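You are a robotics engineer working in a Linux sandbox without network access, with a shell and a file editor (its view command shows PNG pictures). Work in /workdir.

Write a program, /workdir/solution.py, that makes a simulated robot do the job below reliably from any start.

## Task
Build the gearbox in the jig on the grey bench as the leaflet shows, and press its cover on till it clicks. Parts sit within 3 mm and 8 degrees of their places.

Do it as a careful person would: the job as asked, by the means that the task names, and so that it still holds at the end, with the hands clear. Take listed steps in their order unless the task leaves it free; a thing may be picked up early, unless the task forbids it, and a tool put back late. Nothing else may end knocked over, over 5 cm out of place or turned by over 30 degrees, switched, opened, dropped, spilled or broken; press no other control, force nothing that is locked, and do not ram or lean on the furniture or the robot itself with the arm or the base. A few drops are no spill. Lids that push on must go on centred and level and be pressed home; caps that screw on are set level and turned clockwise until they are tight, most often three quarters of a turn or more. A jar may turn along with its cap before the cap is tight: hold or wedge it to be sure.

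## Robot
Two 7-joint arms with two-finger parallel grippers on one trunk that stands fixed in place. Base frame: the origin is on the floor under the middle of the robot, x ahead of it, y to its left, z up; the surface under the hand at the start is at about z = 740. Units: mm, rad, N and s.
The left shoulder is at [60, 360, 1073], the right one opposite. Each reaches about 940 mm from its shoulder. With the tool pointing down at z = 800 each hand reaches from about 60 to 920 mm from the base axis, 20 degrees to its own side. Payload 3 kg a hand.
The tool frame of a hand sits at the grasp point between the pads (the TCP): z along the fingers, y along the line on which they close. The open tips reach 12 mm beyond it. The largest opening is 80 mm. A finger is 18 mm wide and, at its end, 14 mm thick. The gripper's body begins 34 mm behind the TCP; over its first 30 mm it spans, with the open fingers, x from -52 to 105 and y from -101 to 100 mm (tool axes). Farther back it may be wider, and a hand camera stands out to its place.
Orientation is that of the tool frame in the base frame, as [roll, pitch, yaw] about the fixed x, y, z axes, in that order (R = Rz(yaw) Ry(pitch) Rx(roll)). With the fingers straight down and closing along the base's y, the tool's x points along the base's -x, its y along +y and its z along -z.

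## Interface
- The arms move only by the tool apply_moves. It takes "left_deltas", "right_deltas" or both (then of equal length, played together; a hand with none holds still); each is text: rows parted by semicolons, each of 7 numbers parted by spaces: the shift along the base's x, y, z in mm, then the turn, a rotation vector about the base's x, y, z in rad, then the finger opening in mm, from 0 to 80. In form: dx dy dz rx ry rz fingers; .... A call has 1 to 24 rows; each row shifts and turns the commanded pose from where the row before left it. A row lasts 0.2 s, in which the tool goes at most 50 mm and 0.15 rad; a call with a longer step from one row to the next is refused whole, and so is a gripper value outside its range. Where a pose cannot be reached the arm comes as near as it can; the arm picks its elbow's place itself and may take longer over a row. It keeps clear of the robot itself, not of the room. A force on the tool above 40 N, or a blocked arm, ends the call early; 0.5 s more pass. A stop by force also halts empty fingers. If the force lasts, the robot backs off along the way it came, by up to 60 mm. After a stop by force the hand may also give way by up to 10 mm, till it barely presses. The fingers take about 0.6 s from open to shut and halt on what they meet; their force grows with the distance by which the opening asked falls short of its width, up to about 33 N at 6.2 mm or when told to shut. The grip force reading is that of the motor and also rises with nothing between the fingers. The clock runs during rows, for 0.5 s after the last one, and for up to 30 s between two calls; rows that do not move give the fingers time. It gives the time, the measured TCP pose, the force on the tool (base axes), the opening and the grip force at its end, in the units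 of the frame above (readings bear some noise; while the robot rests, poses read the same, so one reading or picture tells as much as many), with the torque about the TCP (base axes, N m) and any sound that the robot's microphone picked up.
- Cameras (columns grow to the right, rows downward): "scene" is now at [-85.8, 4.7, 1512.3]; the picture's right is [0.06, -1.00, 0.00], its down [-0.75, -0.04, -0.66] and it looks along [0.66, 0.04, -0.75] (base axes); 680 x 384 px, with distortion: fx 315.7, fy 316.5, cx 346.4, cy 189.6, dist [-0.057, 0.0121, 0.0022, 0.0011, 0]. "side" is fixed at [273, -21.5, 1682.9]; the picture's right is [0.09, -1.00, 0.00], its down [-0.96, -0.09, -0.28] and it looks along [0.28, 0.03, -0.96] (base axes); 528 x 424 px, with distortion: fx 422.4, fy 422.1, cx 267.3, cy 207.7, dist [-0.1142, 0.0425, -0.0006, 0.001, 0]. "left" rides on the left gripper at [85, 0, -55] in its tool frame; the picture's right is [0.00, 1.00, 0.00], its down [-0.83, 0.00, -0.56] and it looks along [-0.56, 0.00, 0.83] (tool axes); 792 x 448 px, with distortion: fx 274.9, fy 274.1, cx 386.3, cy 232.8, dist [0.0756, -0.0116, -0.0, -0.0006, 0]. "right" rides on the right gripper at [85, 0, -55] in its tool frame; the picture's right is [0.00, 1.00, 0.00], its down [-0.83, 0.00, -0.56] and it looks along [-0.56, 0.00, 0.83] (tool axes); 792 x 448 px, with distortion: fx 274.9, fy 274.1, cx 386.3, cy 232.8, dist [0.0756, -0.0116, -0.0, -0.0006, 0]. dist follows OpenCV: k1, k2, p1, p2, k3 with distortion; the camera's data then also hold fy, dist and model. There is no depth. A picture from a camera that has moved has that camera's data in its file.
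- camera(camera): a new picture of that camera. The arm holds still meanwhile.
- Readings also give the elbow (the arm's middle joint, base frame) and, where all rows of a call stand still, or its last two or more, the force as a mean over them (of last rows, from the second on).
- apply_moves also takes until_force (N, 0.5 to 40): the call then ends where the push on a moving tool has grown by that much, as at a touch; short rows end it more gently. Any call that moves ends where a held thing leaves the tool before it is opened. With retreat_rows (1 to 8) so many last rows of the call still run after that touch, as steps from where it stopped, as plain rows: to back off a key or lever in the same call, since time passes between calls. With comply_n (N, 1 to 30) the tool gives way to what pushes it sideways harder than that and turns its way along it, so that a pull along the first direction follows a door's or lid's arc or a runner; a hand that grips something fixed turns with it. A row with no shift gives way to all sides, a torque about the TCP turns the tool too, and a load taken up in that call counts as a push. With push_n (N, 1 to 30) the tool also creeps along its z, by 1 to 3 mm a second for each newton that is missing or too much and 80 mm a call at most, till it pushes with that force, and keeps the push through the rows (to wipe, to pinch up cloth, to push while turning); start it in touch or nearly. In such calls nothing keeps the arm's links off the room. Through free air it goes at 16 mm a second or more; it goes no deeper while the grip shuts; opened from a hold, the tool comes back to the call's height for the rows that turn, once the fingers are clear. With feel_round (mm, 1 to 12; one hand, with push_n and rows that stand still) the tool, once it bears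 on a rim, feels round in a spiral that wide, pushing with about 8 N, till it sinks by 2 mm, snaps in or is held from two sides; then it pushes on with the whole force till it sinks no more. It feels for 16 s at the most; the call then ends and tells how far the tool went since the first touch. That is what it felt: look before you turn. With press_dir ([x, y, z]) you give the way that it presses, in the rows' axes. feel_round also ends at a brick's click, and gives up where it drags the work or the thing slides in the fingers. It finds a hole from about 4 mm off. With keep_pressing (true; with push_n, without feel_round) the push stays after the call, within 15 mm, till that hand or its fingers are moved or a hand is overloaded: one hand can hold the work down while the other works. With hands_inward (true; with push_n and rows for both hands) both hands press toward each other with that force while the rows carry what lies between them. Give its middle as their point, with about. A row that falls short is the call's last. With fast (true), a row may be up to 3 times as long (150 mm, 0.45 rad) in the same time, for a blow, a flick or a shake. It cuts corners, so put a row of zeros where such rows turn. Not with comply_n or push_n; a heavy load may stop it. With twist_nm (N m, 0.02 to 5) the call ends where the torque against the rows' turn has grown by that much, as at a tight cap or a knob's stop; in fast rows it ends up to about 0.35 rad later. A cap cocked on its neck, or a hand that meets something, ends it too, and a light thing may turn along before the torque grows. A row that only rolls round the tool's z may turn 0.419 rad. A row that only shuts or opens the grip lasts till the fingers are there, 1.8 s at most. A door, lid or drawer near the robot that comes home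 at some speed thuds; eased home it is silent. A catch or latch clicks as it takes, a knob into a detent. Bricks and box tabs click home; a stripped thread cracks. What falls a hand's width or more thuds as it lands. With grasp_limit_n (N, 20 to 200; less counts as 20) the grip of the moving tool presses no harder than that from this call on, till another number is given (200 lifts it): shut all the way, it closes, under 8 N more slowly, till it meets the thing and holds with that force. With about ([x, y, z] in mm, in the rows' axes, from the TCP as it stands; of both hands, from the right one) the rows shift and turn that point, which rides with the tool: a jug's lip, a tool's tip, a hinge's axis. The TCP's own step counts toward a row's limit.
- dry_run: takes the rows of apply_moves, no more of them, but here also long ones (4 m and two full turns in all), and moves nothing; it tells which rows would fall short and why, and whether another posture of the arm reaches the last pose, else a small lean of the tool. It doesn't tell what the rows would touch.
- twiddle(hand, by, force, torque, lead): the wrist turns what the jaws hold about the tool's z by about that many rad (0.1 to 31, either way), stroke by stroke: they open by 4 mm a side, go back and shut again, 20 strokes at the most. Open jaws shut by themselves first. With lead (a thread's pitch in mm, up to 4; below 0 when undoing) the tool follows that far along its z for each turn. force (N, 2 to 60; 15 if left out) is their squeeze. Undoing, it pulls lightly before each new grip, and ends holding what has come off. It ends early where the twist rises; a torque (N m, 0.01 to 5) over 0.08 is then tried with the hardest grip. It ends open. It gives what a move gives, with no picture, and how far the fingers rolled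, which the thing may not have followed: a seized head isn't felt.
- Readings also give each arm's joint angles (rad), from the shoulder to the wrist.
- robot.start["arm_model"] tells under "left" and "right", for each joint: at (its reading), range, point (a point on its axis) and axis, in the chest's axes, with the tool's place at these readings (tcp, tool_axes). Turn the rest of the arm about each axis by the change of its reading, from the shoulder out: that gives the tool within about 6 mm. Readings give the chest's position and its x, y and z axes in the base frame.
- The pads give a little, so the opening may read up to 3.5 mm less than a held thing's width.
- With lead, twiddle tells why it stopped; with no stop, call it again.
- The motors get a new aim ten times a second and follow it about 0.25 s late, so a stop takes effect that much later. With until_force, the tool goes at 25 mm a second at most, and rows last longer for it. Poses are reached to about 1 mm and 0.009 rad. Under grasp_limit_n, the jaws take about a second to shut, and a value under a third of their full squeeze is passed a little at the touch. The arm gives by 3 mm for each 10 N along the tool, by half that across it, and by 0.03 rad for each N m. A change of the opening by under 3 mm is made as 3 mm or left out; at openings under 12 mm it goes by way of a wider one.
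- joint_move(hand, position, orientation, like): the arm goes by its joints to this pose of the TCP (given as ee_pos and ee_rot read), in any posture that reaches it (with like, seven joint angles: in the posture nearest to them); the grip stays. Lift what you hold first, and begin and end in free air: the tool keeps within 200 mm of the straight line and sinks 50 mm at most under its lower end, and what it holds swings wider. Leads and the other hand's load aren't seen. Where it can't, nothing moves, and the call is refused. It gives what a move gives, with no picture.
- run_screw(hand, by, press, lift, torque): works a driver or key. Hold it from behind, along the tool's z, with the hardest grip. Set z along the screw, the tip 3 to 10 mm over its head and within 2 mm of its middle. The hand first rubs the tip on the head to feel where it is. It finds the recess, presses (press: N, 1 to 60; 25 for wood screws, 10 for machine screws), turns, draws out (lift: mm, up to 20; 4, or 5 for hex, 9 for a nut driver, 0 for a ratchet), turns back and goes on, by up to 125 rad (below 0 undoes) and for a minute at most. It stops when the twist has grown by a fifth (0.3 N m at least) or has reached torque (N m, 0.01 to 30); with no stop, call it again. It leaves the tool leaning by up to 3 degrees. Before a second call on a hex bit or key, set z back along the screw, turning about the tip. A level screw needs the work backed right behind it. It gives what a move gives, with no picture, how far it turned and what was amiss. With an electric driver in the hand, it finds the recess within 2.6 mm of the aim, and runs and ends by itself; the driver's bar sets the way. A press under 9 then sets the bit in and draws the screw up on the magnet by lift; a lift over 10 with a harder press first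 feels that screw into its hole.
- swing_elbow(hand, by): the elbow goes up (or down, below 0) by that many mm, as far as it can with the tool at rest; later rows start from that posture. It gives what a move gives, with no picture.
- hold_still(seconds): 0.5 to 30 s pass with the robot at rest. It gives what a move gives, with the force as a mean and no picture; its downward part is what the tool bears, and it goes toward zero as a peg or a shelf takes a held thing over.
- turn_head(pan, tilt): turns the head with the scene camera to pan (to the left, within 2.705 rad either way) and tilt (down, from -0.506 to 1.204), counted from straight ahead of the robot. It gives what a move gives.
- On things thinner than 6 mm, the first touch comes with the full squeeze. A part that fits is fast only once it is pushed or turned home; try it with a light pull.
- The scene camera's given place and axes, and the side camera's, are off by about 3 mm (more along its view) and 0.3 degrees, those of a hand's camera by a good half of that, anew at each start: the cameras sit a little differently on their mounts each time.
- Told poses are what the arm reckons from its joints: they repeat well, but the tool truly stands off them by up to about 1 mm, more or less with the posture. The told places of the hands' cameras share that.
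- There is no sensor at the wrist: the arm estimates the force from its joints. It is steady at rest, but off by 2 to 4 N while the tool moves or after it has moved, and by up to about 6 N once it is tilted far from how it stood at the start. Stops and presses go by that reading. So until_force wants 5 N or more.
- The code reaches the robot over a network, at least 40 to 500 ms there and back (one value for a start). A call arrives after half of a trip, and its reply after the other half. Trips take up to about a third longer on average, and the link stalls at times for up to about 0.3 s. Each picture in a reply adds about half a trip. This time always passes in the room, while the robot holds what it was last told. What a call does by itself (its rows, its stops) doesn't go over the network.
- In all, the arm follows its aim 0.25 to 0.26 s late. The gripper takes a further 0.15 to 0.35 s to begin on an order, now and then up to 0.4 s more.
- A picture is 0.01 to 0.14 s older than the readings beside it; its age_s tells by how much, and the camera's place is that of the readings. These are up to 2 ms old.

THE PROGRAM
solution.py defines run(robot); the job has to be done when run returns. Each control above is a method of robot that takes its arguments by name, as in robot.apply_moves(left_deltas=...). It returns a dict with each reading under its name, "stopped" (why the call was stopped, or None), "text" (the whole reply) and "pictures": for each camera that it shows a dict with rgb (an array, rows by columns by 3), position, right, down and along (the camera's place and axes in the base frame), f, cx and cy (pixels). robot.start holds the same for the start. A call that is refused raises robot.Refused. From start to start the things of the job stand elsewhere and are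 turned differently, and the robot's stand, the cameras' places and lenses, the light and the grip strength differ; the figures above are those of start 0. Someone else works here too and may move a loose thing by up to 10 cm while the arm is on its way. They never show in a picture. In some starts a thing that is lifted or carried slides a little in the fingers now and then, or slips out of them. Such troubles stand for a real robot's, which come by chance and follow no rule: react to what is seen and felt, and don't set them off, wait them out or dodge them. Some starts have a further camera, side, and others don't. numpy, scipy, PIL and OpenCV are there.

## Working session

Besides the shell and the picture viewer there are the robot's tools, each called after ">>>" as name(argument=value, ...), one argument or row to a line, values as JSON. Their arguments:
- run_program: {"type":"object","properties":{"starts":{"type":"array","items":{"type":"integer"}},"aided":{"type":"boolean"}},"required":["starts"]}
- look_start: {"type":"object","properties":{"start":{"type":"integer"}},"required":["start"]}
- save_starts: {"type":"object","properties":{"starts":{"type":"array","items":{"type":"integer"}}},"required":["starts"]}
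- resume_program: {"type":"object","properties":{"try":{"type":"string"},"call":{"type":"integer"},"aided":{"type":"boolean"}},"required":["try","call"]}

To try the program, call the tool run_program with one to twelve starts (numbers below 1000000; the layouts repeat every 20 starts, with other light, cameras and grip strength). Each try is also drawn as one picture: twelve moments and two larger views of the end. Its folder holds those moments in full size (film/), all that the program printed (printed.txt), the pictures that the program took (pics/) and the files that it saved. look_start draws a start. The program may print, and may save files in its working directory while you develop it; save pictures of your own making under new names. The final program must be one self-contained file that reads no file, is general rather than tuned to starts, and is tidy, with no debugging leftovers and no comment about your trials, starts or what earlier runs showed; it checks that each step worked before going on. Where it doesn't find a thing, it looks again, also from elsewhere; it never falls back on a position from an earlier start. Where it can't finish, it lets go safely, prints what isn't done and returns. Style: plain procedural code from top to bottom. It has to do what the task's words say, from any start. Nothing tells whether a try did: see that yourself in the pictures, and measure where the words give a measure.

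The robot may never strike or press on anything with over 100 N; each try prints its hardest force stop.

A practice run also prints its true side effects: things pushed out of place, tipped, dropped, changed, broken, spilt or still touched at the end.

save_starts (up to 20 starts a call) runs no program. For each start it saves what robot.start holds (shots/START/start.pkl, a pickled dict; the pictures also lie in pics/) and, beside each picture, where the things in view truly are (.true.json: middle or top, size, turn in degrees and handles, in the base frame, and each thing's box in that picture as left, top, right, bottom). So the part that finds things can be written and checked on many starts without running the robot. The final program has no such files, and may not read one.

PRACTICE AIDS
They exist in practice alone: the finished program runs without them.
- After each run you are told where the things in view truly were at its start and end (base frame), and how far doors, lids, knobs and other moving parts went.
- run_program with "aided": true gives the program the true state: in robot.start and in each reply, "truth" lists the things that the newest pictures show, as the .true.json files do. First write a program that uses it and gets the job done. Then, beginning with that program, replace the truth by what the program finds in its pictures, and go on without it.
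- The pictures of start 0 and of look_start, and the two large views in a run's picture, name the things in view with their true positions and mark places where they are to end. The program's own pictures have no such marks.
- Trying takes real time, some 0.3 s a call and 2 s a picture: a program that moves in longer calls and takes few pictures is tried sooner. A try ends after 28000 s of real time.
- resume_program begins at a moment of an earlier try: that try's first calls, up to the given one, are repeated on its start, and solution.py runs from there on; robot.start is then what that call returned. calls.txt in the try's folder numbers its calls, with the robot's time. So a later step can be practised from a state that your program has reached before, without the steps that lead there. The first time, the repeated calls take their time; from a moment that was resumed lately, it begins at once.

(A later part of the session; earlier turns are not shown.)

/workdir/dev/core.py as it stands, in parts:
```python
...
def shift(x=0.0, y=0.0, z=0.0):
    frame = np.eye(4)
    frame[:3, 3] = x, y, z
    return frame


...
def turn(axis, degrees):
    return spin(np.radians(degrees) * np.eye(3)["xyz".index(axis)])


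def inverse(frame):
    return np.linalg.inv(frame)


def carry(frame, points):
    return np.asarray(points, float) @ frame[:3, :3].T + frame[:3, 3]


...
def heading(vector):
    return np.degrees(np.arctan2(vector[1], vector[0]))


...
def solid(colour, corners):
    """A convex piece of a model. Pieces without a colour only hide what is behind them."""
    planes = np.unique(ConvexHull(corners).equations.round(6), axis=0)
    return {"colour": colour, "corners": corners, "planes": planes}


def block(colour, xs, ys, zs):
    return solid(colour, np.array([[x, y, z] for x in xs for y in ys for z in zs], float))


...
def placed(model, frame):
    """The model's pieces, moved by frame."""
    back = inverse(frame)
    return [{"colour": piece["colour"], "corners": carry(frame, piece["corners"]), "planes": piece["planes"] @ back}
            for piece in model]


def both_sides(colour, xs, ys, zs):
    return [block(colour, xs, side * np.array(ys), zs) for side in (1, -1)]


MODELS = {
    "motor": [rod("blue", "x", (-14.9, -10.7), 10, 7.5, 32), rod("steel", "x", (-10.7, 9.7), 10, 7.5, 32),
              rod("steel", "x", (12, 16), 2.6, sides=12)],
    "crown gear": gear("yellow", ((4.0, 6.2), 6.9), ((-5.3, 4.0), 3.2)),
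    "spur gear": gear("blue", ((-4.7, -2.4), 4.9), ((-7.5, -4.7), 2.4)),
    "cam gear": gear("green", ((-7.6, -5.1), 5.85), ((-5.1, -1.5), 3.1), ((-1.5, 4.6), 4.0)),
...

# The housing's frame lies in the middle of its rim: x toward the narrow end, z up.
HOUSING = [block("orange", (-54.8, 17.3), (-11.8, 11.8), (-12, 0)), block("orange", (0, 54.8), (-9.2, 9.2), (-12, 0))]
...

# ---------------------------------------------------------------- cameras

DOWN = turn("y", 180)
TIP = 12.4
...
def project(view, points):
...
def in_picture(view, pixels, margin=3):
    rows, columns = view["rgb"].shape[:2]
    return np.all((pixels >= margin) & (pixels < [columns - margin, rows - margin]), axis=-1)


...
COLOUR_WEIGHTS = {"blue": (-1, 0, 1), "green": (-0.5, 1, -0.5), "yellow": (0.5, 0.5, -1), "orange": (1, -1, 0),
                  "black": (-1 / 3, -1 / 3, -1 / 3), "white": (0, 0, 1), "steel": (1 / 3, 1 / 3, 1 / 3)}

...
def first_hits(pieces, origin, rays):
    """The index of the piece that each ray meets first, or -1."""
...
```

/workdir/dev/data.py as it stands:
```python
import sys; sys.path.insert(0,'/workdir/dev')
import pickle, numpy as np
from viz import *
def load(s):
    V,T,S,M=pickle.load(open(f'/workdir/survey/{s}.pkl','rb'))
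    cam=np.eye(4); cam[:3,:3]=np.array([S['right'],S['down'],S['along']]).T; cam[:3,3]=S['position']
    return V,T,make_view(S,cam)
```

View /tmp/a.png

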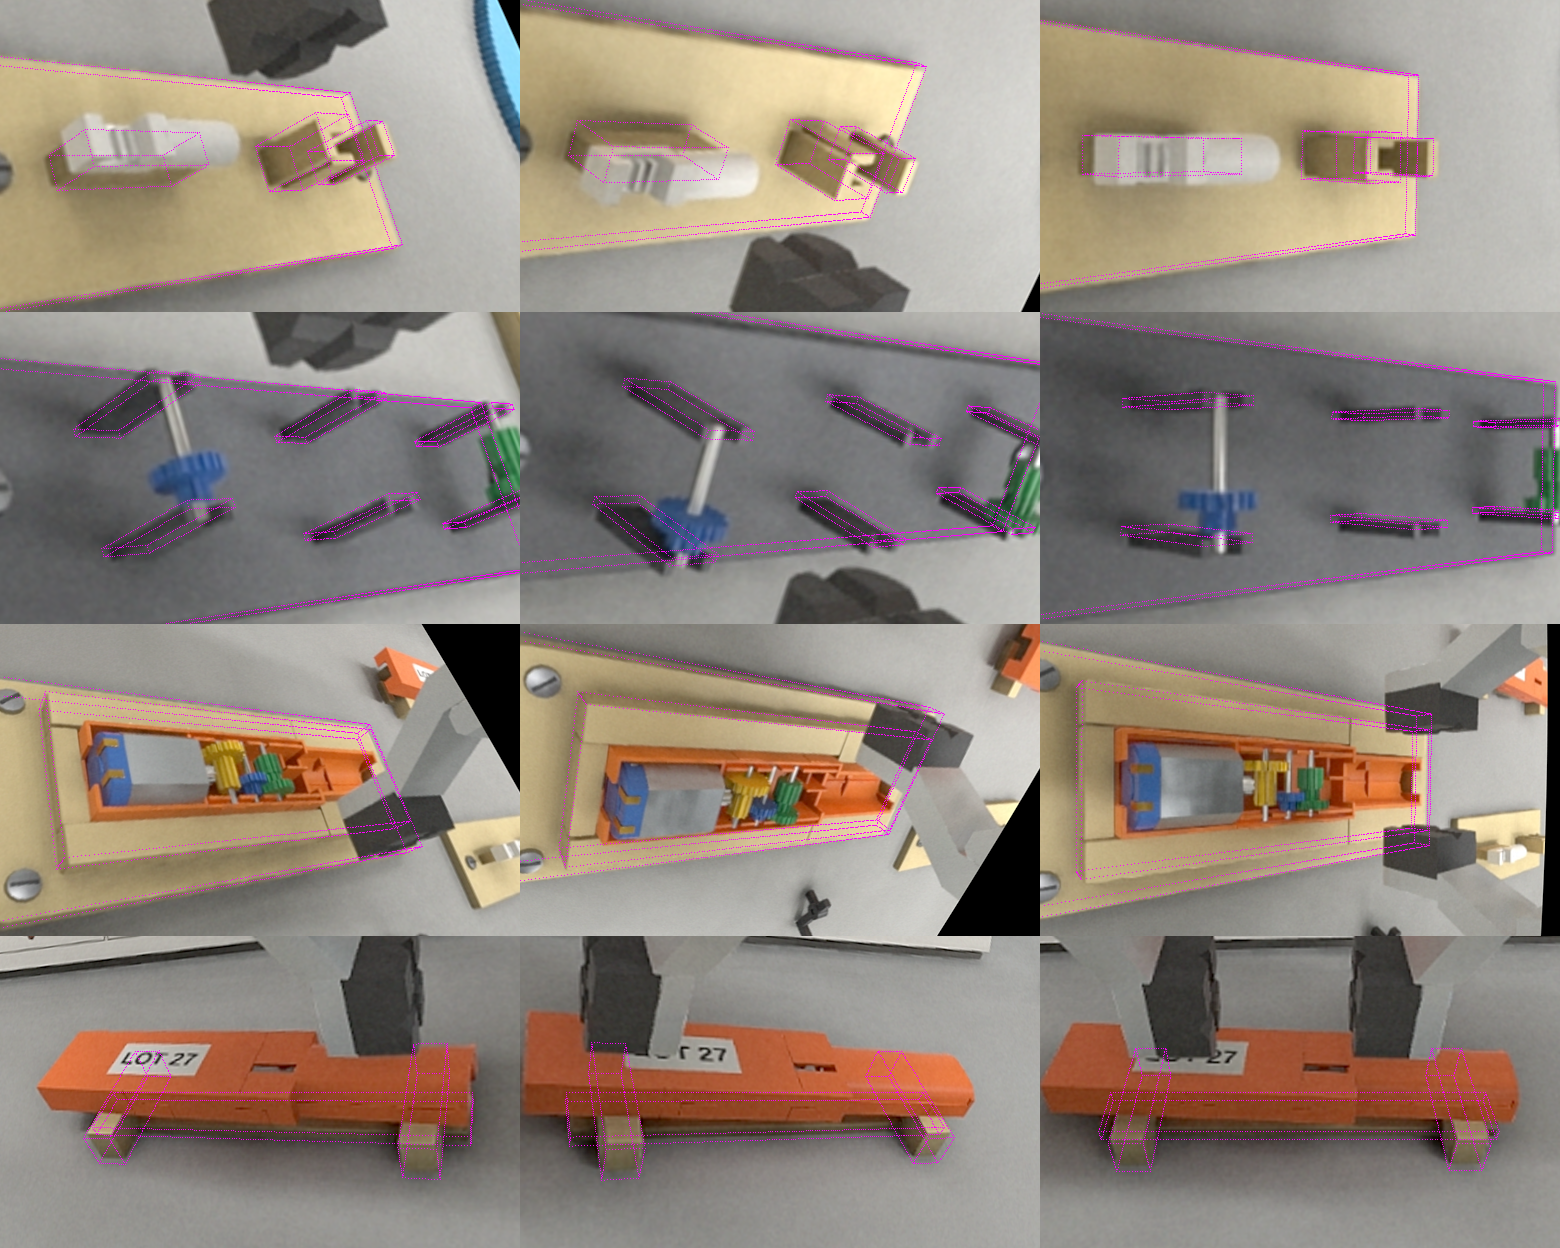

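```bash
cd /workdir && cat >> dev/data.py <<'E'
NAMES={'motor':'pinion motor','crown gear':'yellow crown gear','spur gear':'blue spur gear','cam gear':'green cam gear','plunger':'white plunger','lever':'black lever','cover':'labelled cover','housing':'open housing'}
def tframe(T,name):
    t=T[NAMES[name]]; F = shift(*t['centre']) @ turn('z', t['yaw'])
    if 'crown' in name: F = F @ turn('x', 20.5 if t['tilt']>10 else t['tilt'])
    if 'lever' in name: F = F @ (turn('y', t['tilt']) if t['tilt']<80 else turn('x',90)) @ shift(-5, 0, .75)
    if 'cover' in name: F = F @ turn('x',t['tilt']) @ shift(0, 0, -4.5)
    if 'housing' in name: F = F @ shift(0, 0, 6)
    return F
E
cat > /tmp/c.py <<'E'
import sys; sys.path.insert(0,'/workdir/dev')
from data import *
import collections
P={'motor':[(-12.8,0,7.4)],'crown gear':[(0,5,3),(0,0,2)],'spur gear':[(0,-3.5,3)],'cam gear':[(0,1,3),(0,-6,3)],'plunger':[(-7,0,3)],'lever':[(0,0,2),(6,0,0)],'cover':[(30,0,8),(0,0,8)],'housing':[(-40,0,-10),(30,0,-8)]}
D=collections.defaultdict(list)
for s in range(20):
    V,T,S=load(s)
    H=tframe(T,'housing')
    pts={n:carry(tframe(T,n),p) for n,p in P.items()}
    pts['tan']=carry(H,[(160,-53,-17),(0,-17,-4)]); pts['tanside']=carry(H,[(0,-21,-8),(140,-43,-12)]); pts['rack']=carry(H,[(-195,-40,-17),(-155,-40,-17)])
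    for v in V:
        g=np.median(v['rgb'].reshape(-1,3),0)
        for n,p in pts.items():
            px=project(v,p); eye=v['camera'][:3,3]
            ok=in_picture(v,px,10)&(first_hits(v['blockers'],eye,p-eye)<0)&(np.linalg.norm(p-eye,axis=1)<330)
            for q in px[ok]: D[n].append(v['rgb'][int(round(q[1])),int(round(q[0]))]/g)
    print(s,[np.median(v['rgb'].reshape(-1,3),0).astype(int).tolist() for v in (V[0],V[2],V[5],S)])
for n,d in D.items():
    d=np.array(d); q=lambda a:np.percentile(a,[5,25,50,75,95])
    print(f'{n:11s}',len(d),'lum',q(d.mean(1)),'r/g',q(d[:,0]/d[:,1]),'b/g',q(d[:,2]/d[:,1]))
E
python3 /tmp/c.py
```

```text
0 [[155, 149, 141], [162, 157, 150], [183, 172, 161], [176, 168, 160]]
1 [[157, 154, 148], [169, 167, 161], [164, 152, 138], [173, 167, 157]]
2 [[137, 135, 127], [147, 145, 136], [163, 161, 149], [148, 145, 135]]
3 [[144, 146, 144], [126, 128, 127], [165, 167, 165], [154, 157, 156]]
4 [[141, 139, 135], [168, 167, 162], [138, 134, 127], [140, 154, 158]]
5 [[182, 172, 161], [176, 169, 158], [147, 152, 148], [172, 162, 151]]
6 [[152, 151, 149], [169, 170, 167], [130, 135, 132], [159, 161, 159]]
7 [[142, 142, 138], [136, 136, 133], [150, 145, 138], [183, 174, 155]]
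8 [[141, 143, 137], [145, 148, 141], [173, 172, 159], [174, 170, 155]]
9 [[137, 134, 127], [137, 134, 126], [135, 135, 126], [164, 164, 156]]
10 [[134, 134, 133], [133, 134, 135], [160, 161, 160], [150, 152, 153]]
11 [[149, 145, 144], [167, 164, 162], [149, 154, 153], [143, 148, 148]]
12 [[131, 130, 122], [137, 137, 130], [159, 159, 154], [154, 140, 126]]
13 [[149, 145, 141], [147, 142, 138], [153, 153, 149], [165, 162, 159]]
14 [[146, 133, 119], [152, 140, 126], [134, 133, 124], [149, 149, 141]]
15 [[162, 159, 153], [161, 159, 153], [156, 157, 151], [162, 163, 158]]
16 [[127, 130, 128], [121, 125, 123], [135, 139, 137], [160, 162, 158]]
17 [[183, 177, 163], [185, 181, 166], [121, 123, 115], [164, 161, 144]]
18 [[159, 160, 155], [157, 159, 153], [163, 166, 162], [156, 160, 157]]
19 [[157, 156, 150], [142, 142, 135], [167, 171, 165], [147, 140, 132]]
motor       56 lum [0.64 0.76 0.82 0.92 1.17] r/g [0.58 0.62 0.67 0.77 0.86] b/g [1.32 1.5  1.69 1.74 1.81]
spur gear   39 lum [0.45 0.63 0.69 0.77 0.89] r/g [0.5  0.58 0.65 0.71 0.76] b/g [1.52 1.7  1.8  1.87 2.01]
cam gear    95 lum [0.41 0.52 0.6  0.68 0.81] r/g [0.37 0.41 0.44 0.49 0.58] b/g [0.53 0.58 0.6  0.63 0.71]
rack        85 lum [0.42 0.49 0.55 0.65 0.72] r/g [0.95 0.97 0.97 0.98 1.  ] b/g [1.03 1.06 1.07 1.08 1.1 ]
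crown gear  65 lum [0.58 0.73 0.84 0.92 1.04] r/g [1.22 1.25 1.27 1.29 1.33] b/g [0.14 0.2  0.25 0.33 0.45]
plunger     46 lum [1.21 1.45 1.52 1.58 1.73] r/g [0.96 1.   1.01 1.02 1.02] b/g [0.98 1.   1.01 1.03 1.04]
housing     85 lum [0.54 0.68 0.78 0.84 0.96] r/g [1.87 2.13 2.21 2.3  2.54] b/g [0.29 0.36 0.42 0.47 0.6 ]
tan         78 lum [0.8  1.06 1.14 1.19 1.3 ] r/g [1.09 1.11 1.13 1.14 1.16] b/g [0.7  0.73 0.74 0.75 0.77]
tanside     86 lum [0.5  0.68 0.86 0.99 1.23] r/g [1.05 1.1  1.14 1.16 1.2 ] b/g [0.62 0.66 0.73 0.8  0.9 ]
lever       87 lum [0.23 0.33 0.37 0.47 0.67] r/g [0.97 0.99 1.   1.02 1.05] b/g [0.97 1.01 1.03 1.05 1.07]
cover       34 lum [0.63 0.68 0.72 0.8  0.87] r/g [2.29 2.37 2.4  2.46 2.49] b/g [0.45 0.46 0.47 0.49 0.52]
```

```bash
cd /workdir && python3 - <<'E'
import pickle,numpy as np
np.set_printoptions(precision=2,suppress=True,linewidth=160)
S=pickle.load(open('shots/0/start.pkl','rb'))
print(list(S))
m=S['arm_model']['left']
for k,v in m.items():
    if k=='joints':
        for j in v: print(j)
    else: print(k,v)
print(S['arm_model'].keys())
for s in range(20):
    S=pickle.load(open(f'shots/{s}/start.pkl','rb')); print(s,S['chest position'],S['chest axes'][0],S['head pan, tilt'],S['left_ee_pos'],S['right_ee_pos'],S['left_ee_rot'][2],list(S['pictures']))
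E
```

```text
['stopped', 'text', 't', 'left_ee_pos', 'left_ee_rot', 'left_wrist_force', 'left_moment', 'left_finger_gap', 'left_finger_force', 'left_joint angles', 'left_elbow', 'right_ee_pos', 'right_ee_rot', 'right_wrist_force', 'right_moment', 'right_finger_gap', 'right_finger_force', 'right_joint angles', 'right_elbow', 'chest position', 'chest axes', 'head pan, tilt', 'pictures', 'arm_model']
at [0.07697, 0.15673, 0.09634, 1.90904, -0.01728, 1.07687, 0.18012]
range [[-2.86234, 2.86234], [-1.72788, 1.72788], [-2.86234, 2.86234], [0.10472, 3.03687], [-2.86234, 2.86234], [-0.57596, 3.12414], [-3.64774, 2.07694]]
point [[60.0, 360.0, 0.0], [60.0, 360.0, 0.0], [109.2, 356.2, 312.1], [189.5, 342.0, 299.3], [560.8, 275.8, 189.8], [560.8, 275.8, 189.8], [647.3, 260.0, 82.7]]
axis [[0.0, 0.0, -1.0], [0.0769, 0.997, 0.0], [-0.1557, 0.012, -0.9877], [0.1714, 0.9851, -0.015], [-0.8661, 0.1579, 0.4743], [0.1794, 0.9838, 0.0002], [0.0003, -0.0002, 1.0]]
slides [False, False, False, False, False, False, False]
tcp [647.3, 260.0, -17.3]
tool_axes [[-1.0, 0.0003, 0.0003], [0.0003, 1.0, 0.0002], [-0.0003, 0.0002, -1.0]]
dict_keys(['left', 'right'])
0 [0.1, -0.1, 1072.9] [1.0, 0.0004, 0.0] [0.059, 0.845] [647.2, 260.5, 1055.8] [587.0, -183.0, 1050.3] 3.141 ['scene', 'right', 'left', 'side']
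1 [0.0, -0.1, 1072.9] [1.0, 0.0, 0.0] [-0.045, 0.792] [629.7, 278.2, 1046.3] [505.6, -217.3, 998.8] -3.141 ['scene', 'right', 'left', 'side']
2 [0.0, 0.0, 1072.9] [1.0, 0.0, 0.0] [0.065, 0.815] [477.5, 234.0, 986.7] [570.0, -162.8, 1080.0] -3.142 ['scene', 'right', 'left', 'side']
3 [-0.0, 0.0, 1072.9] [1.0, 0.0, 0.0] [-0.199, 0.796] [531.5, 94.1, 1025.7] [482.1, -374.9, 1076.1] 3.142 ['scene', 'right', 'left', 'side']
4 [0.0, 0.1, 1072.9] [1.0, 0.0004, 0.0] [0.108, 0.845] [639.8, 253.4, 1042.1] [490.3, -226.0, 1064.5] 3.14 ['scene', 'right', 'left', 'side']
5 [0.2, -0.2, 1073.3] [1.0, 0.0004, 0.0] [-0.073, 0.866] [664.8, 209.0, 991.4] [629.9, -226.3, 1051.4] -3.142 ['scene', 'right', 'left', 'side']
6 [-0.1, -0.1, 1073.1] [1.0, 0.0004, 0.0] [-0.068, 0.846] [511.0, 222.2, 982.5] [511.0, -159.4, 1005.1] -3.141 ['scene', 'right', 'left', 'side']
7 [-0.2, -0.1, 1073.0] [1.0, 0.0004, 0.0] [-0.176, 0.86] [635.1, 201.2, 1086.9] [448.1, -271.4, 1064.9] 3.141 ['scene', 'right', 'left', 'side']
8 [-0.2, -0.1, 1073.0] [1.0, 0.0004, 0.0] [0.084, 0.843] [511.8, 174.3, 1075.6] [560.1, -226.7, 1028.6] 3.141 ['scene', 'right', 'left', 'side']
9 [0.0, 0.0, 1073.1] [1.0, 0.0004, 0.0] [0.496, 0.784] [582.3, 329.1, 1005.8] [636.9, -114.1, 1073.2] 3.141 ['scene', 'right', 'left', 'side']
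10 [0.0, -0.1, 1073.2] [1.0, 0.0004, 0.0] [0.099, 0.766] [521.6, 314.9, 1028.5] [641.3, -154.2, 1023.9] -3.141 ['scene', 'right', 'left', 'side']
11 [-0.1, 0.0, 1072.9] [1.0, 0.0004, 0.0] [0.016, 0.796] [633.2, 234.2, 1037.5] [607.1, -276.7, 1021.3] -3.14 ['scene', 'right', 'left', 'side']
12 [-0.1, 0.0, 1073.0] [1.0, 0.0004, 0.0] [0.007, 0.791] [503.4, 292.9, 1090.7] [505.7, -115.4, 1043.3] -3.142 ['scene', 'right', 'left', 'side']
13 [0.1, 0.3, 1073.1] [1.0, 0.0004, 0.0] [-0.11, 0.82] [491.1, 195.4, 1048.7] [544.7, -196.3, 1009.7] -3.141 ['scene', 'right', 'left', 'side']
14 [-0.1, 0.0, 1073.0] [1.0, 0.0004, 0.0] [-0.098, 0.838] [524.1, 223.9, 1010.5] [604.3, -231.0, 1069.6] -3.142 ['scene', 'right', 'left', 'side']
15 [-0.0, 0.2, 1072.9] [1.0, 0.0004, 0.0] [-0.005, 0.833] [637.2, 163.3, 1064.6] [589.7, -300.3, 984.5] -3.14 ['scene', 'right', 'left', 'side']
16 [-0.2, 0.0, 1073.0] [1.0, 0.0, 0.0] [0.094, 0.792] [551.6, 255.0, 1011.4] [556.8, -282.7, 1086.8] -3.14 ['scene', 'right', 'left', 'side']
17 [0.0, -0.2, 1072.9] [1.0, 0.0004, 0.0] [-0.028, 0.871] [508.5, 89.7, 985.3] [478.4, -308.0, 1080.7] 3.142 ['scene', 'right', 'left', 'side']
18 [-0.1, -0.0, 1073.0] [1.0, 0.0004, 0.0] [0.12, 0.787] [527.2, 254.1, 1042.5] [628.2, -238.5, 1031.9] -3.14 ['scene', 'right', 'left', 'side']
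19 [-0.1, -0.0, 1073.1] [1.0, 0.0004, 0.0] [0.009, 0.85] [544.5, 229.3, 1049.5] [535.3, -216.1, 1018.0] -3.141 ['scene', 'right', 'left', 'side']
```

```bash
cd /workdir && python3 - <<'E'
import re
s=open('dev/core.py').read()
a=s.index("# The housing's frame lies"); b=s.index("# ---------------------------------------------------------------- cameras")
new='''# The housing's frame lies in the middle of its rim: x toward the narrow end, z up. The seats and the kit count from it.
SEATS = {"motor": shift(-37.6, 0, -3.2), "crown gear": shift(-17.5, 0, -2.2), "spur gear": shift(-9, 0, -2.2),
         "cam gear": shift(-0.5, 0, -2.2), "plunger": shift(36, 0, -6) @ turn("z", 180),
         "lever": shift(12.6, 5.2, -3), "cover": shift()}
HOUSING = [block("orange", (-54.8, 17.3), (-11.8, 11.8), (-12, 0)), block("orange", (0, 54.8), (-9.2, 9.2), (-12, 0))]
WALLS = (both_sides("", (-54.8, 17.4), (10.8, 12), (-12, 0)) + both_sides("", (17.4, 54.8), (8.1, 9.4), (-12, 0))
         + both_sides("", (-26, 17), (8.5, 9.5), (-12, 0)))
JIG = [block("", (-77, 77), (-30, 30), (-20, -12)), block("", (-63, 63), (-21, 21), (-12, -4)),
       block("", (-56, -52), (-5.5, 5.5), (-12, 0.2)), block("", (52, 56), (-5.5, 5.5), (-12, 0.2))]
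GEAR_RACK = [block("black", (-245, -105), (-60, -20), (-20, -17))] + [
    block("black", (x - 4, x + 4), (y - 0.6, y + 0.6), (-17, 2.1)) for x in (-217, -175, -133) for y in (-49, -31)]
HOLDERS = [block("", (110, 220), (-60, -20), (-20, -17)), block("", (128, 152), (-43, -37), (-17, -6.7)),
           block("", (178, 189), (-45, -35), (-17, 0)), block("", (195, 201), (-44, -36), (-17, 0)),
           block("", (115, 215), (53, 67), (-20, -17)), block("", (121, 129), (43, 77), (-20, -10)),
           block("", (201, 209), (43, 77), (-20, -10))]

# A leaflet's frame lies in the middle of its foot, with x pointing behind it.
LEAFLET = [solid("paper", np.array([[x, y, z] for y in (-210, 210) for x, z in ((0, 0), (96.5, 265), (193, 0))], float))]
BENCH = 740.0
RIM = BENCH + 20


'''
s=s[:a]+new+s[b:]
s=s.replace('''"black": (-1 / 3, -1 / 3, -1 / 3), "white": (0, 0, 1), "steel": (1 / 3, 1 / 3, 1 / 3)}''','''"black": (-1 / 3, -1 / 3, -1 / 3), "white": (0, 0, 1), "steel": (1 / 3, 1 / 3, 1 / 3),
                  "paper": (1 / 3, 1 / 3, 1 / 3)}''')
open('dev/core.py','w').write(s)
E
cat > dev/plan.py <<'E'


# ---------------------------------------------------------------- room for the hand

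def skin(xs, ys, zs, spacing, margin):
    """Points all over a box, each with the distance that it is to keep from things."""
    lines = [np.linspace(low, high, int((high - low) / spacing) + 2) for low, high in (xs, ys, zs)]
    grid = np.stack(np.meshgrid(*lines), -1).reshape(-1, 3)
    grid = grid[np.any((grid == grid.min(axis=0)) | (grid == grid.max(axis=0)), axis=1)]
    return np.c_[grid, np.full(len(grid), margin)]


FINGER_SKIN = np.vstack([skin((-9.2, 9.2), (0, 14), (-6, TIP), 2, 0), skin((-11, 11), (4, 28), (-34, -6), 5, 1.5)])
BODY_SKIN = np.vstack([skin((-31, 31), (-70, 70), (-105, -34), 10, 5), skin((-22, 22), (-101, 101), (-105, -34), 10, 5),
                       skin((-53, -28), (-18, 18), (-78, -42), 10, 5), skin((31, 110), (-22, 22), (-80, -45), 10, 5),
                       skin((-50, 50), (-50, 50), (-270, -105), 20, 8)])
SHOULDERS = {"left": np.array([60.0, 360.0, 1073.0]), "right": np.array([60.0, -360.0, 1073.0])}


def room(frame, gaps, pieces):
    """How many mm (5 at most) the hand has to spare at this pose, with the fingers at any of these openings."""
    points = np.vstack([(FINGER_SKIN + [0, gap / 2, 0, 0]) * [1, side, 1, 1] for gap in gaps for side in (1, -1)]
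                       + [BODY_SKIN])
    places = carry(frame, points[:, :3])
    least = min(5.0, np.min(places[:, 2] - points[:, 3]) - BENCH)
    for piece in pieces:
        near = places[:, 2] < piece["corners"][:, 2].max() + 13
        if near.any():
            distances = (places[near] @ piece["planes"][:, :3].T + piece["planes"][:, 3]).max(axis=1)
            least = min(least, np.min(distances - points[near, 3]))
    return least


def wrist_angle(hand, frame):
    """How far the wrist is turned from the middle of its range at this pose, in degrees."""
    bearing = heading(frame[:3, 3] - SHOULDERS[hand])
    return (heading(frame[:3, 1]) - 90 - bearing + 45 * np.sign(SHOULDERS[hand][1]) + 180) % 360 - 180


def strain(hand, frame):
    """0 for an easy pose, 1 where the arm's reach or the wrist's range ends."""
    x, y, z = carry(inverse(frame), SHOULDERS[hand])
    stretch = np.hypot(np.hypot(x, y) - 88, z + 207)
    return max(0.0, (stretch - 640) / 70, (abs(wrist_angle(hand, frame)) - 110) / 42)


def obstacles(without=None):
    """All that is known to stand on the bench."""
    pieces = placed(JIG + GEAR_RACK + HOLDERS + HOUSING, state["housing"]) + state["surroundings"]
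    for name, frame in state["parts"].items():
        if name != without:
            pieces += placed(MODELS[name], frame)
    return pieces


# ---------------------------------------------------------------- choosing a grip

# pivots: where the grip is centred; tips: where the fingertips' middle lies from there; drop: the fall into the seat.
GRIPS = {
    "motor": {"pivots": [(-2, 0, 0)], "tips": (0, 0, -2), "width": 20, "drop": 6.0},
    "crown gear": {"pivots": [(0, 5.1, 0)], "tips": (2, 0, 3.6), "width": 2.2, "drop": 3.4},
    "spur gear": {"pivots": [(0, -3.55, 0)], "tips": (2, 0, 2.8), "width": 2.3, "drop": 4.5},
    "cam gear": {"pivots": [(0, -1.5, 0)], "tips": (2, 0, 2.4), "width": 12.2, "drop": 3.4},
    "plunger": {"pivots": [(2, 0, 0)], "tips": (0, 0, -0.5), "width": 7.5, "drop": 7.3},
    "lever": {"pivots": [(0, 0, 0)], "tips": (0, 0, -0.5), "width": 6.4, "drop": 4.3},
    "cover": {"pivots": [(-3, 0, 1.5), (-25, 0, 1.5), (-42, 0, 1.5), (-3, 0, 3.5), (-25, 0, 3.5), (-42, 0, 3.5)],
              "tips": (0, 0, 0), "width": 24, "drop": 3.0},
}
E
cat > /tmp/p.py <<'E'
import sys; sys.path.insert(0,'/workdir/dev')
from data import *
import time
state={}
exec(open('/workdir/dev/plan.py').read())
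def leaf(T):
    t=T['gearbox leaflet']; return shift(*t['centre'][:2],740)@turn('z',t['yaw']+90)@shift(-96.5)
for s in range(20):
    V,T,S=load(s)
    H=tframe(T,'housing'); state['housing']=H
    state['surroundings']=placed(LEAFLET,leaf(T)@shift(-3))+placed([block('',(315,900),(-120,135),(-20,16))],H)
    state['parts']={n:tframe(T,n) for n in MODELS}
    out=[]
    t0=time.time()
    for n,g in GRIPS.items():
        F=state['parts'][n]; W=obstacles(n); best=[];picks=[]
        gearish='gear' in n
        for pv in g['pivots']:
          for pitch in (0,12,-12,24,-24):
            for roll in ((0,-10,-20) if n=='crown gear' else (0,6,-6,12,-12) if n=='cover' else (0,)):
              for flip in (0,180):
                tail=shift(*g['tips'])@shift(z=TIP)@turn('z',flip)@DOWN
                G=shift(*pv)@turn('y',pitch)@turn('x',roll)@tail
                P=F@G; Q=H@SEATS[n]@shift(z=g['drop'])@(shift(*pv)@tail if gearish else G)
                hs=[h for h in SHOULDERS if strain(h,P)<1]
                if not hs: continue
                r=room(P,(g['width'],g['width']+6),W)
                if r<0: continue
                picks.append((abs(pitch)+abs(roll),pv,pitch,roll,flip,round(r,1)))
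                for h in hs:
                    if strain(h,Q)<1:
                        r2=room(Q,(g['width'],g['width']+6),W)
                        if r2>-.05: best.append((abs(pitch)+abs(roll),-round(r,1),pv,pitch,roll,flip,h,round(r2,1),round(strain(h,P),1),round(strain(h,Q),1)))
        best.sort()
        if not best: out.append(f'\n    {n}: NO DIRECT, picks {sorted(picks)[:2]}')
        elif best[0][0]>0 or max(best[0][-2:])>.7: out.append(f'\n    {n}: {best[0]}')
        state['parts'][n]=H@SEATS[n]
    print(s,round(time.time()-t0,1),''.join(out))
E
python3 /tmp/p.py
```

```text
0 3.8 
    lever: NO DIRECT, picks [(0, (0, 0, 0), 0, 0, 0, np.float64(0.7)), (12, (0, 0, 0), -12, 0, 0, np.float64(3.3))]
    cover: (0, np.float64(-3.0), (-42, 0, 3.5), 0, 0, 0, 'left', 5.0, np.float64(0.8), 0.0)
1 2.7 
    motor: NO DIRECT, picks []
    lever: NO DIRECT, picks [(0, (0, 0, 0), 0, 0, 0, 5.0), (12, (0, 0, 0), -12, 0, 0, 5.0)]
2 3.6 
    crown gear: (10, -5.0, (0, 5.1, 0), 0, -10, 0, 'left', np.float64(3.2), 0.0, 0.0)
    lever: NO DIRECT, picks [(0, (0, 0, 0), 0, 0, 0, 5.0), (0, (0, 0, 0), 0, 0, 180, 5.0)]
3 3.2 
    motor: (0, -5.0, (-2, 0, 0), 0, 0, 0, 'left', np.float64(0.8), 0.0, np.float64(1.0))
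    crown gear: (10, -5.0, (0, 5.1, 0), 0, -10, 180, 'right', np.float64(3.2), np.float64(0.1), 0.0)
    lever: NO DIRECT, picks [(0, (0, 0, 0), 0, 0, 180, np.float64(2.9)), (12, (0, 0, 0), -12, 0, 180, np.float64(3.4))]
4 2.8 
    crown gear: NO DIRECT, picks [(10, (0, 5.1, 0), 0, -10, 0, 5.0), (10, (0, 5.1, 0), 0, -10, 180, 5.0)]
    lever: NO DIRECT, picks [(0, (0, 0, 0), 0, 0, 0, 5.0), (0, (0, 0, 0), 0, 0, 180, 5.0)]
    cover: NO DIRECT, picks []
5 3.1 
    motor: (0, -5.0, (-2, 0, 0), 0, 0, 0, 'left', np.float64(0.8), np.float64(0.8), 0.0)
    lever: NO DIRECT, picks []
    cover: (0, np.float64(-3.0), (-25, 0, 3.5), 0, 0, 0, 'left', 5.0, np.float64(0.8), 0.0)
6 2.9 
    motor: NO DIRECT, picks [(0, (-2, 0, 0), 0, 0, 0, 5.0), (0, (-2, 0, 0), 0, 0, 180, 5.0)]
    crown gear: (44, np.float64(-4.4), (0, 5.1, 0), -24, -20, 180, 'right', np.float64(3.2), np.float64(0.7), 0.0)
    lever: NO DIRECT, picks []
    cover: NO DIRECT, picks []
7 3.5 
    crown gear: (12, np.float64(-1.6), (0, 5.1, 0), 12, 0, 0, 'left', np.float64(3.2), np.float64(0.4), np.float64(0.1))
    lever: NO DIRECT, picks [(0, (0, 0, 0), 0, 0, 0, 5.0), (12, (0, 0, 0), -12, 0, 0, 5.0)]
8 3.1 
    crown gear: (32, -5.0, (0, 5.1, 0), 12, -20, 0, 'left', np.float64(3.2), np.float64(0.5), 0.0)
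    lever: NO DIRECT, picks [(12, (0, 0, 0), -12, 0, 180, 5.0), (24, (0, 0, 0), -24, 0, 180, 5.0)]
    cover: NO DIRECT, picks []
9 2.8 
    crown gear: (10, np.float64(-4.3), (0, 5.1, 0), 0, -10, 0, 'left', np.float64(3.2), np.float64(0.4), 0.0)
    lever: NO DIRECT, picks [(0, (0, 0, 0), 0, 0, 0, 5.0), (0, (0, 0, 0), 0, 0, 180, 5.0)]
    cover: NO DIRECT, picks []
10 3.0 
    crown gear: NO DIRECT, picks []
    lever: NO DIRECT, picks []
    cover: (0, np.float64(-1.5), (-3, 0, 3.5), 0, 0, 180, 'right', np.float64(4.4), np.float64(0.1), np.float64(1.0))
11 2.5 
    crown gear: (10, np.float64(-2.2), (0, 5.1, 0), 0, -10, 180, 'right', np.float64(3.2), np.float64(0.6), np.float64(0.2))
    lever: NO DIRECT, picks [(12, (0, 0, 0), -12, 0, 0, 5.0), (24, (0, 0, 0), -24, 0, 0, 5.0)]
12 1.7 
    lever: NO DIRECT, picks [(12, (0, 0, 0), -12, 0, 0, 5.0), (24, (0, 0, 0), -24, 0, 0, 5.0)]
    cover: NO DIRECT, picks []
13 2.6 
    motor: (0, -5.0, (-2, 0, 0), 0, 0, 180, 'right', np.float64(0.8), np.float64(0.8), 0.0)
    crown gear: NO DIRECT, picks []
    lever: NO DIRECT, picks [(0, (0, 0, 0), 0, 0, 0, np.float64(1.9)), (12, (0, 0, 0), -12, 0, 0, 5.0)]
    cover: (6, np.float64(-1.8), (-25, 0, 1.5), 0, 6, 0, 'left', np.float64(3.1), np.float64(1.0), 0.0)
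14 3.2 
    lever: NO DIRECT, picks [(0, (0, 0, 0), 0, 0, 0, 5.0), (0, (0, 0, 0), 0, 0, 180, 5.0)]
15 2.5 
    lever: NO DIRECT, picks [(0, (0, 0, 0), 0, 0, 0, 5.0), (0, (0, 0, 0), 0, 0, 180, 5.0)]
    cover: (6, np.float64(-1.1), (-3, 0, 3.5), 0, 6, 180, 'right', np.float64(4.3), 0.0, 0.0)
16 1.4 
    crown gear: (44, -5.0, (0, 5.1, 0), 24, -20, 0, 'left', np.float64(3.2), np.float64(1.0), np.float64(0.5))
    lever: NO DIRECT, picks [(0, (0, 0, 0), 0, 0, 0, 5.0), (12, (0, 0, 0), -12, 0, 0, 5.0)]
    cover: (0, np.float64(-3.0), (-25, 0, 3.5), 0, 0, 180, 'right', 5.0, np.float64(1.0), np.float64(0.4))
17 2.0 
    motor: NO DIRECT, picks [(0, (-2, 0, 0), 0, 0, 0, 5.0), (0, (-2, 0, 0), 0, 0, 180, 5.0)]
    crown gear: NO DIRECT, picks [(20, (0, 5.1, 0), 0, -20, 0, np.float64(2.4)), (20, (0, 5.1, 0), 0, -20, 180, np.float64(2.4))]
    lever: NO DIRECT, picks [(0, (0, 0, 0), 0, 0, 0, 5.0), (0, (0, 0, 0), 0, 0, 180, np.float64(1.9))]
    cover: NO DIRECT, picks []
18 1.3 
    crown gear: (0, np.float64(-3.8), (0, 5.1, 0), 0, 0, 0, 'left', np.float64(3.2), np.float64(0.9), 0.0)
    lever: NO DIRECT, picks [(0, (0, 0, 0), 0, 0, 0, 5.0), (0, (0, 0, 0), 0, 0, 180, 5.0)]
    cover: (12, np.float64(-1.1), (-3, 0, 3.5), 12, 0, 180, 'right', np.float64(4.4), np.float64(0.4), 0.0)
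19 3.1 
    motor: NO DIRECT, picks []
    crown gear: (10, np.float64(-3.5), (0, 5.1, 0), 0, -10, 0, 'left', np.float64(3.2), np.float64(0.6), 0.0)
    lever: NO DIRECT, picks [(0, (0, 0, 0), 0, 0, 0, 5.0), (0, (0, 0, 0), 0, 0, 180, np.float64(3.8))]
    cover: NO DIRECT, picks []
```

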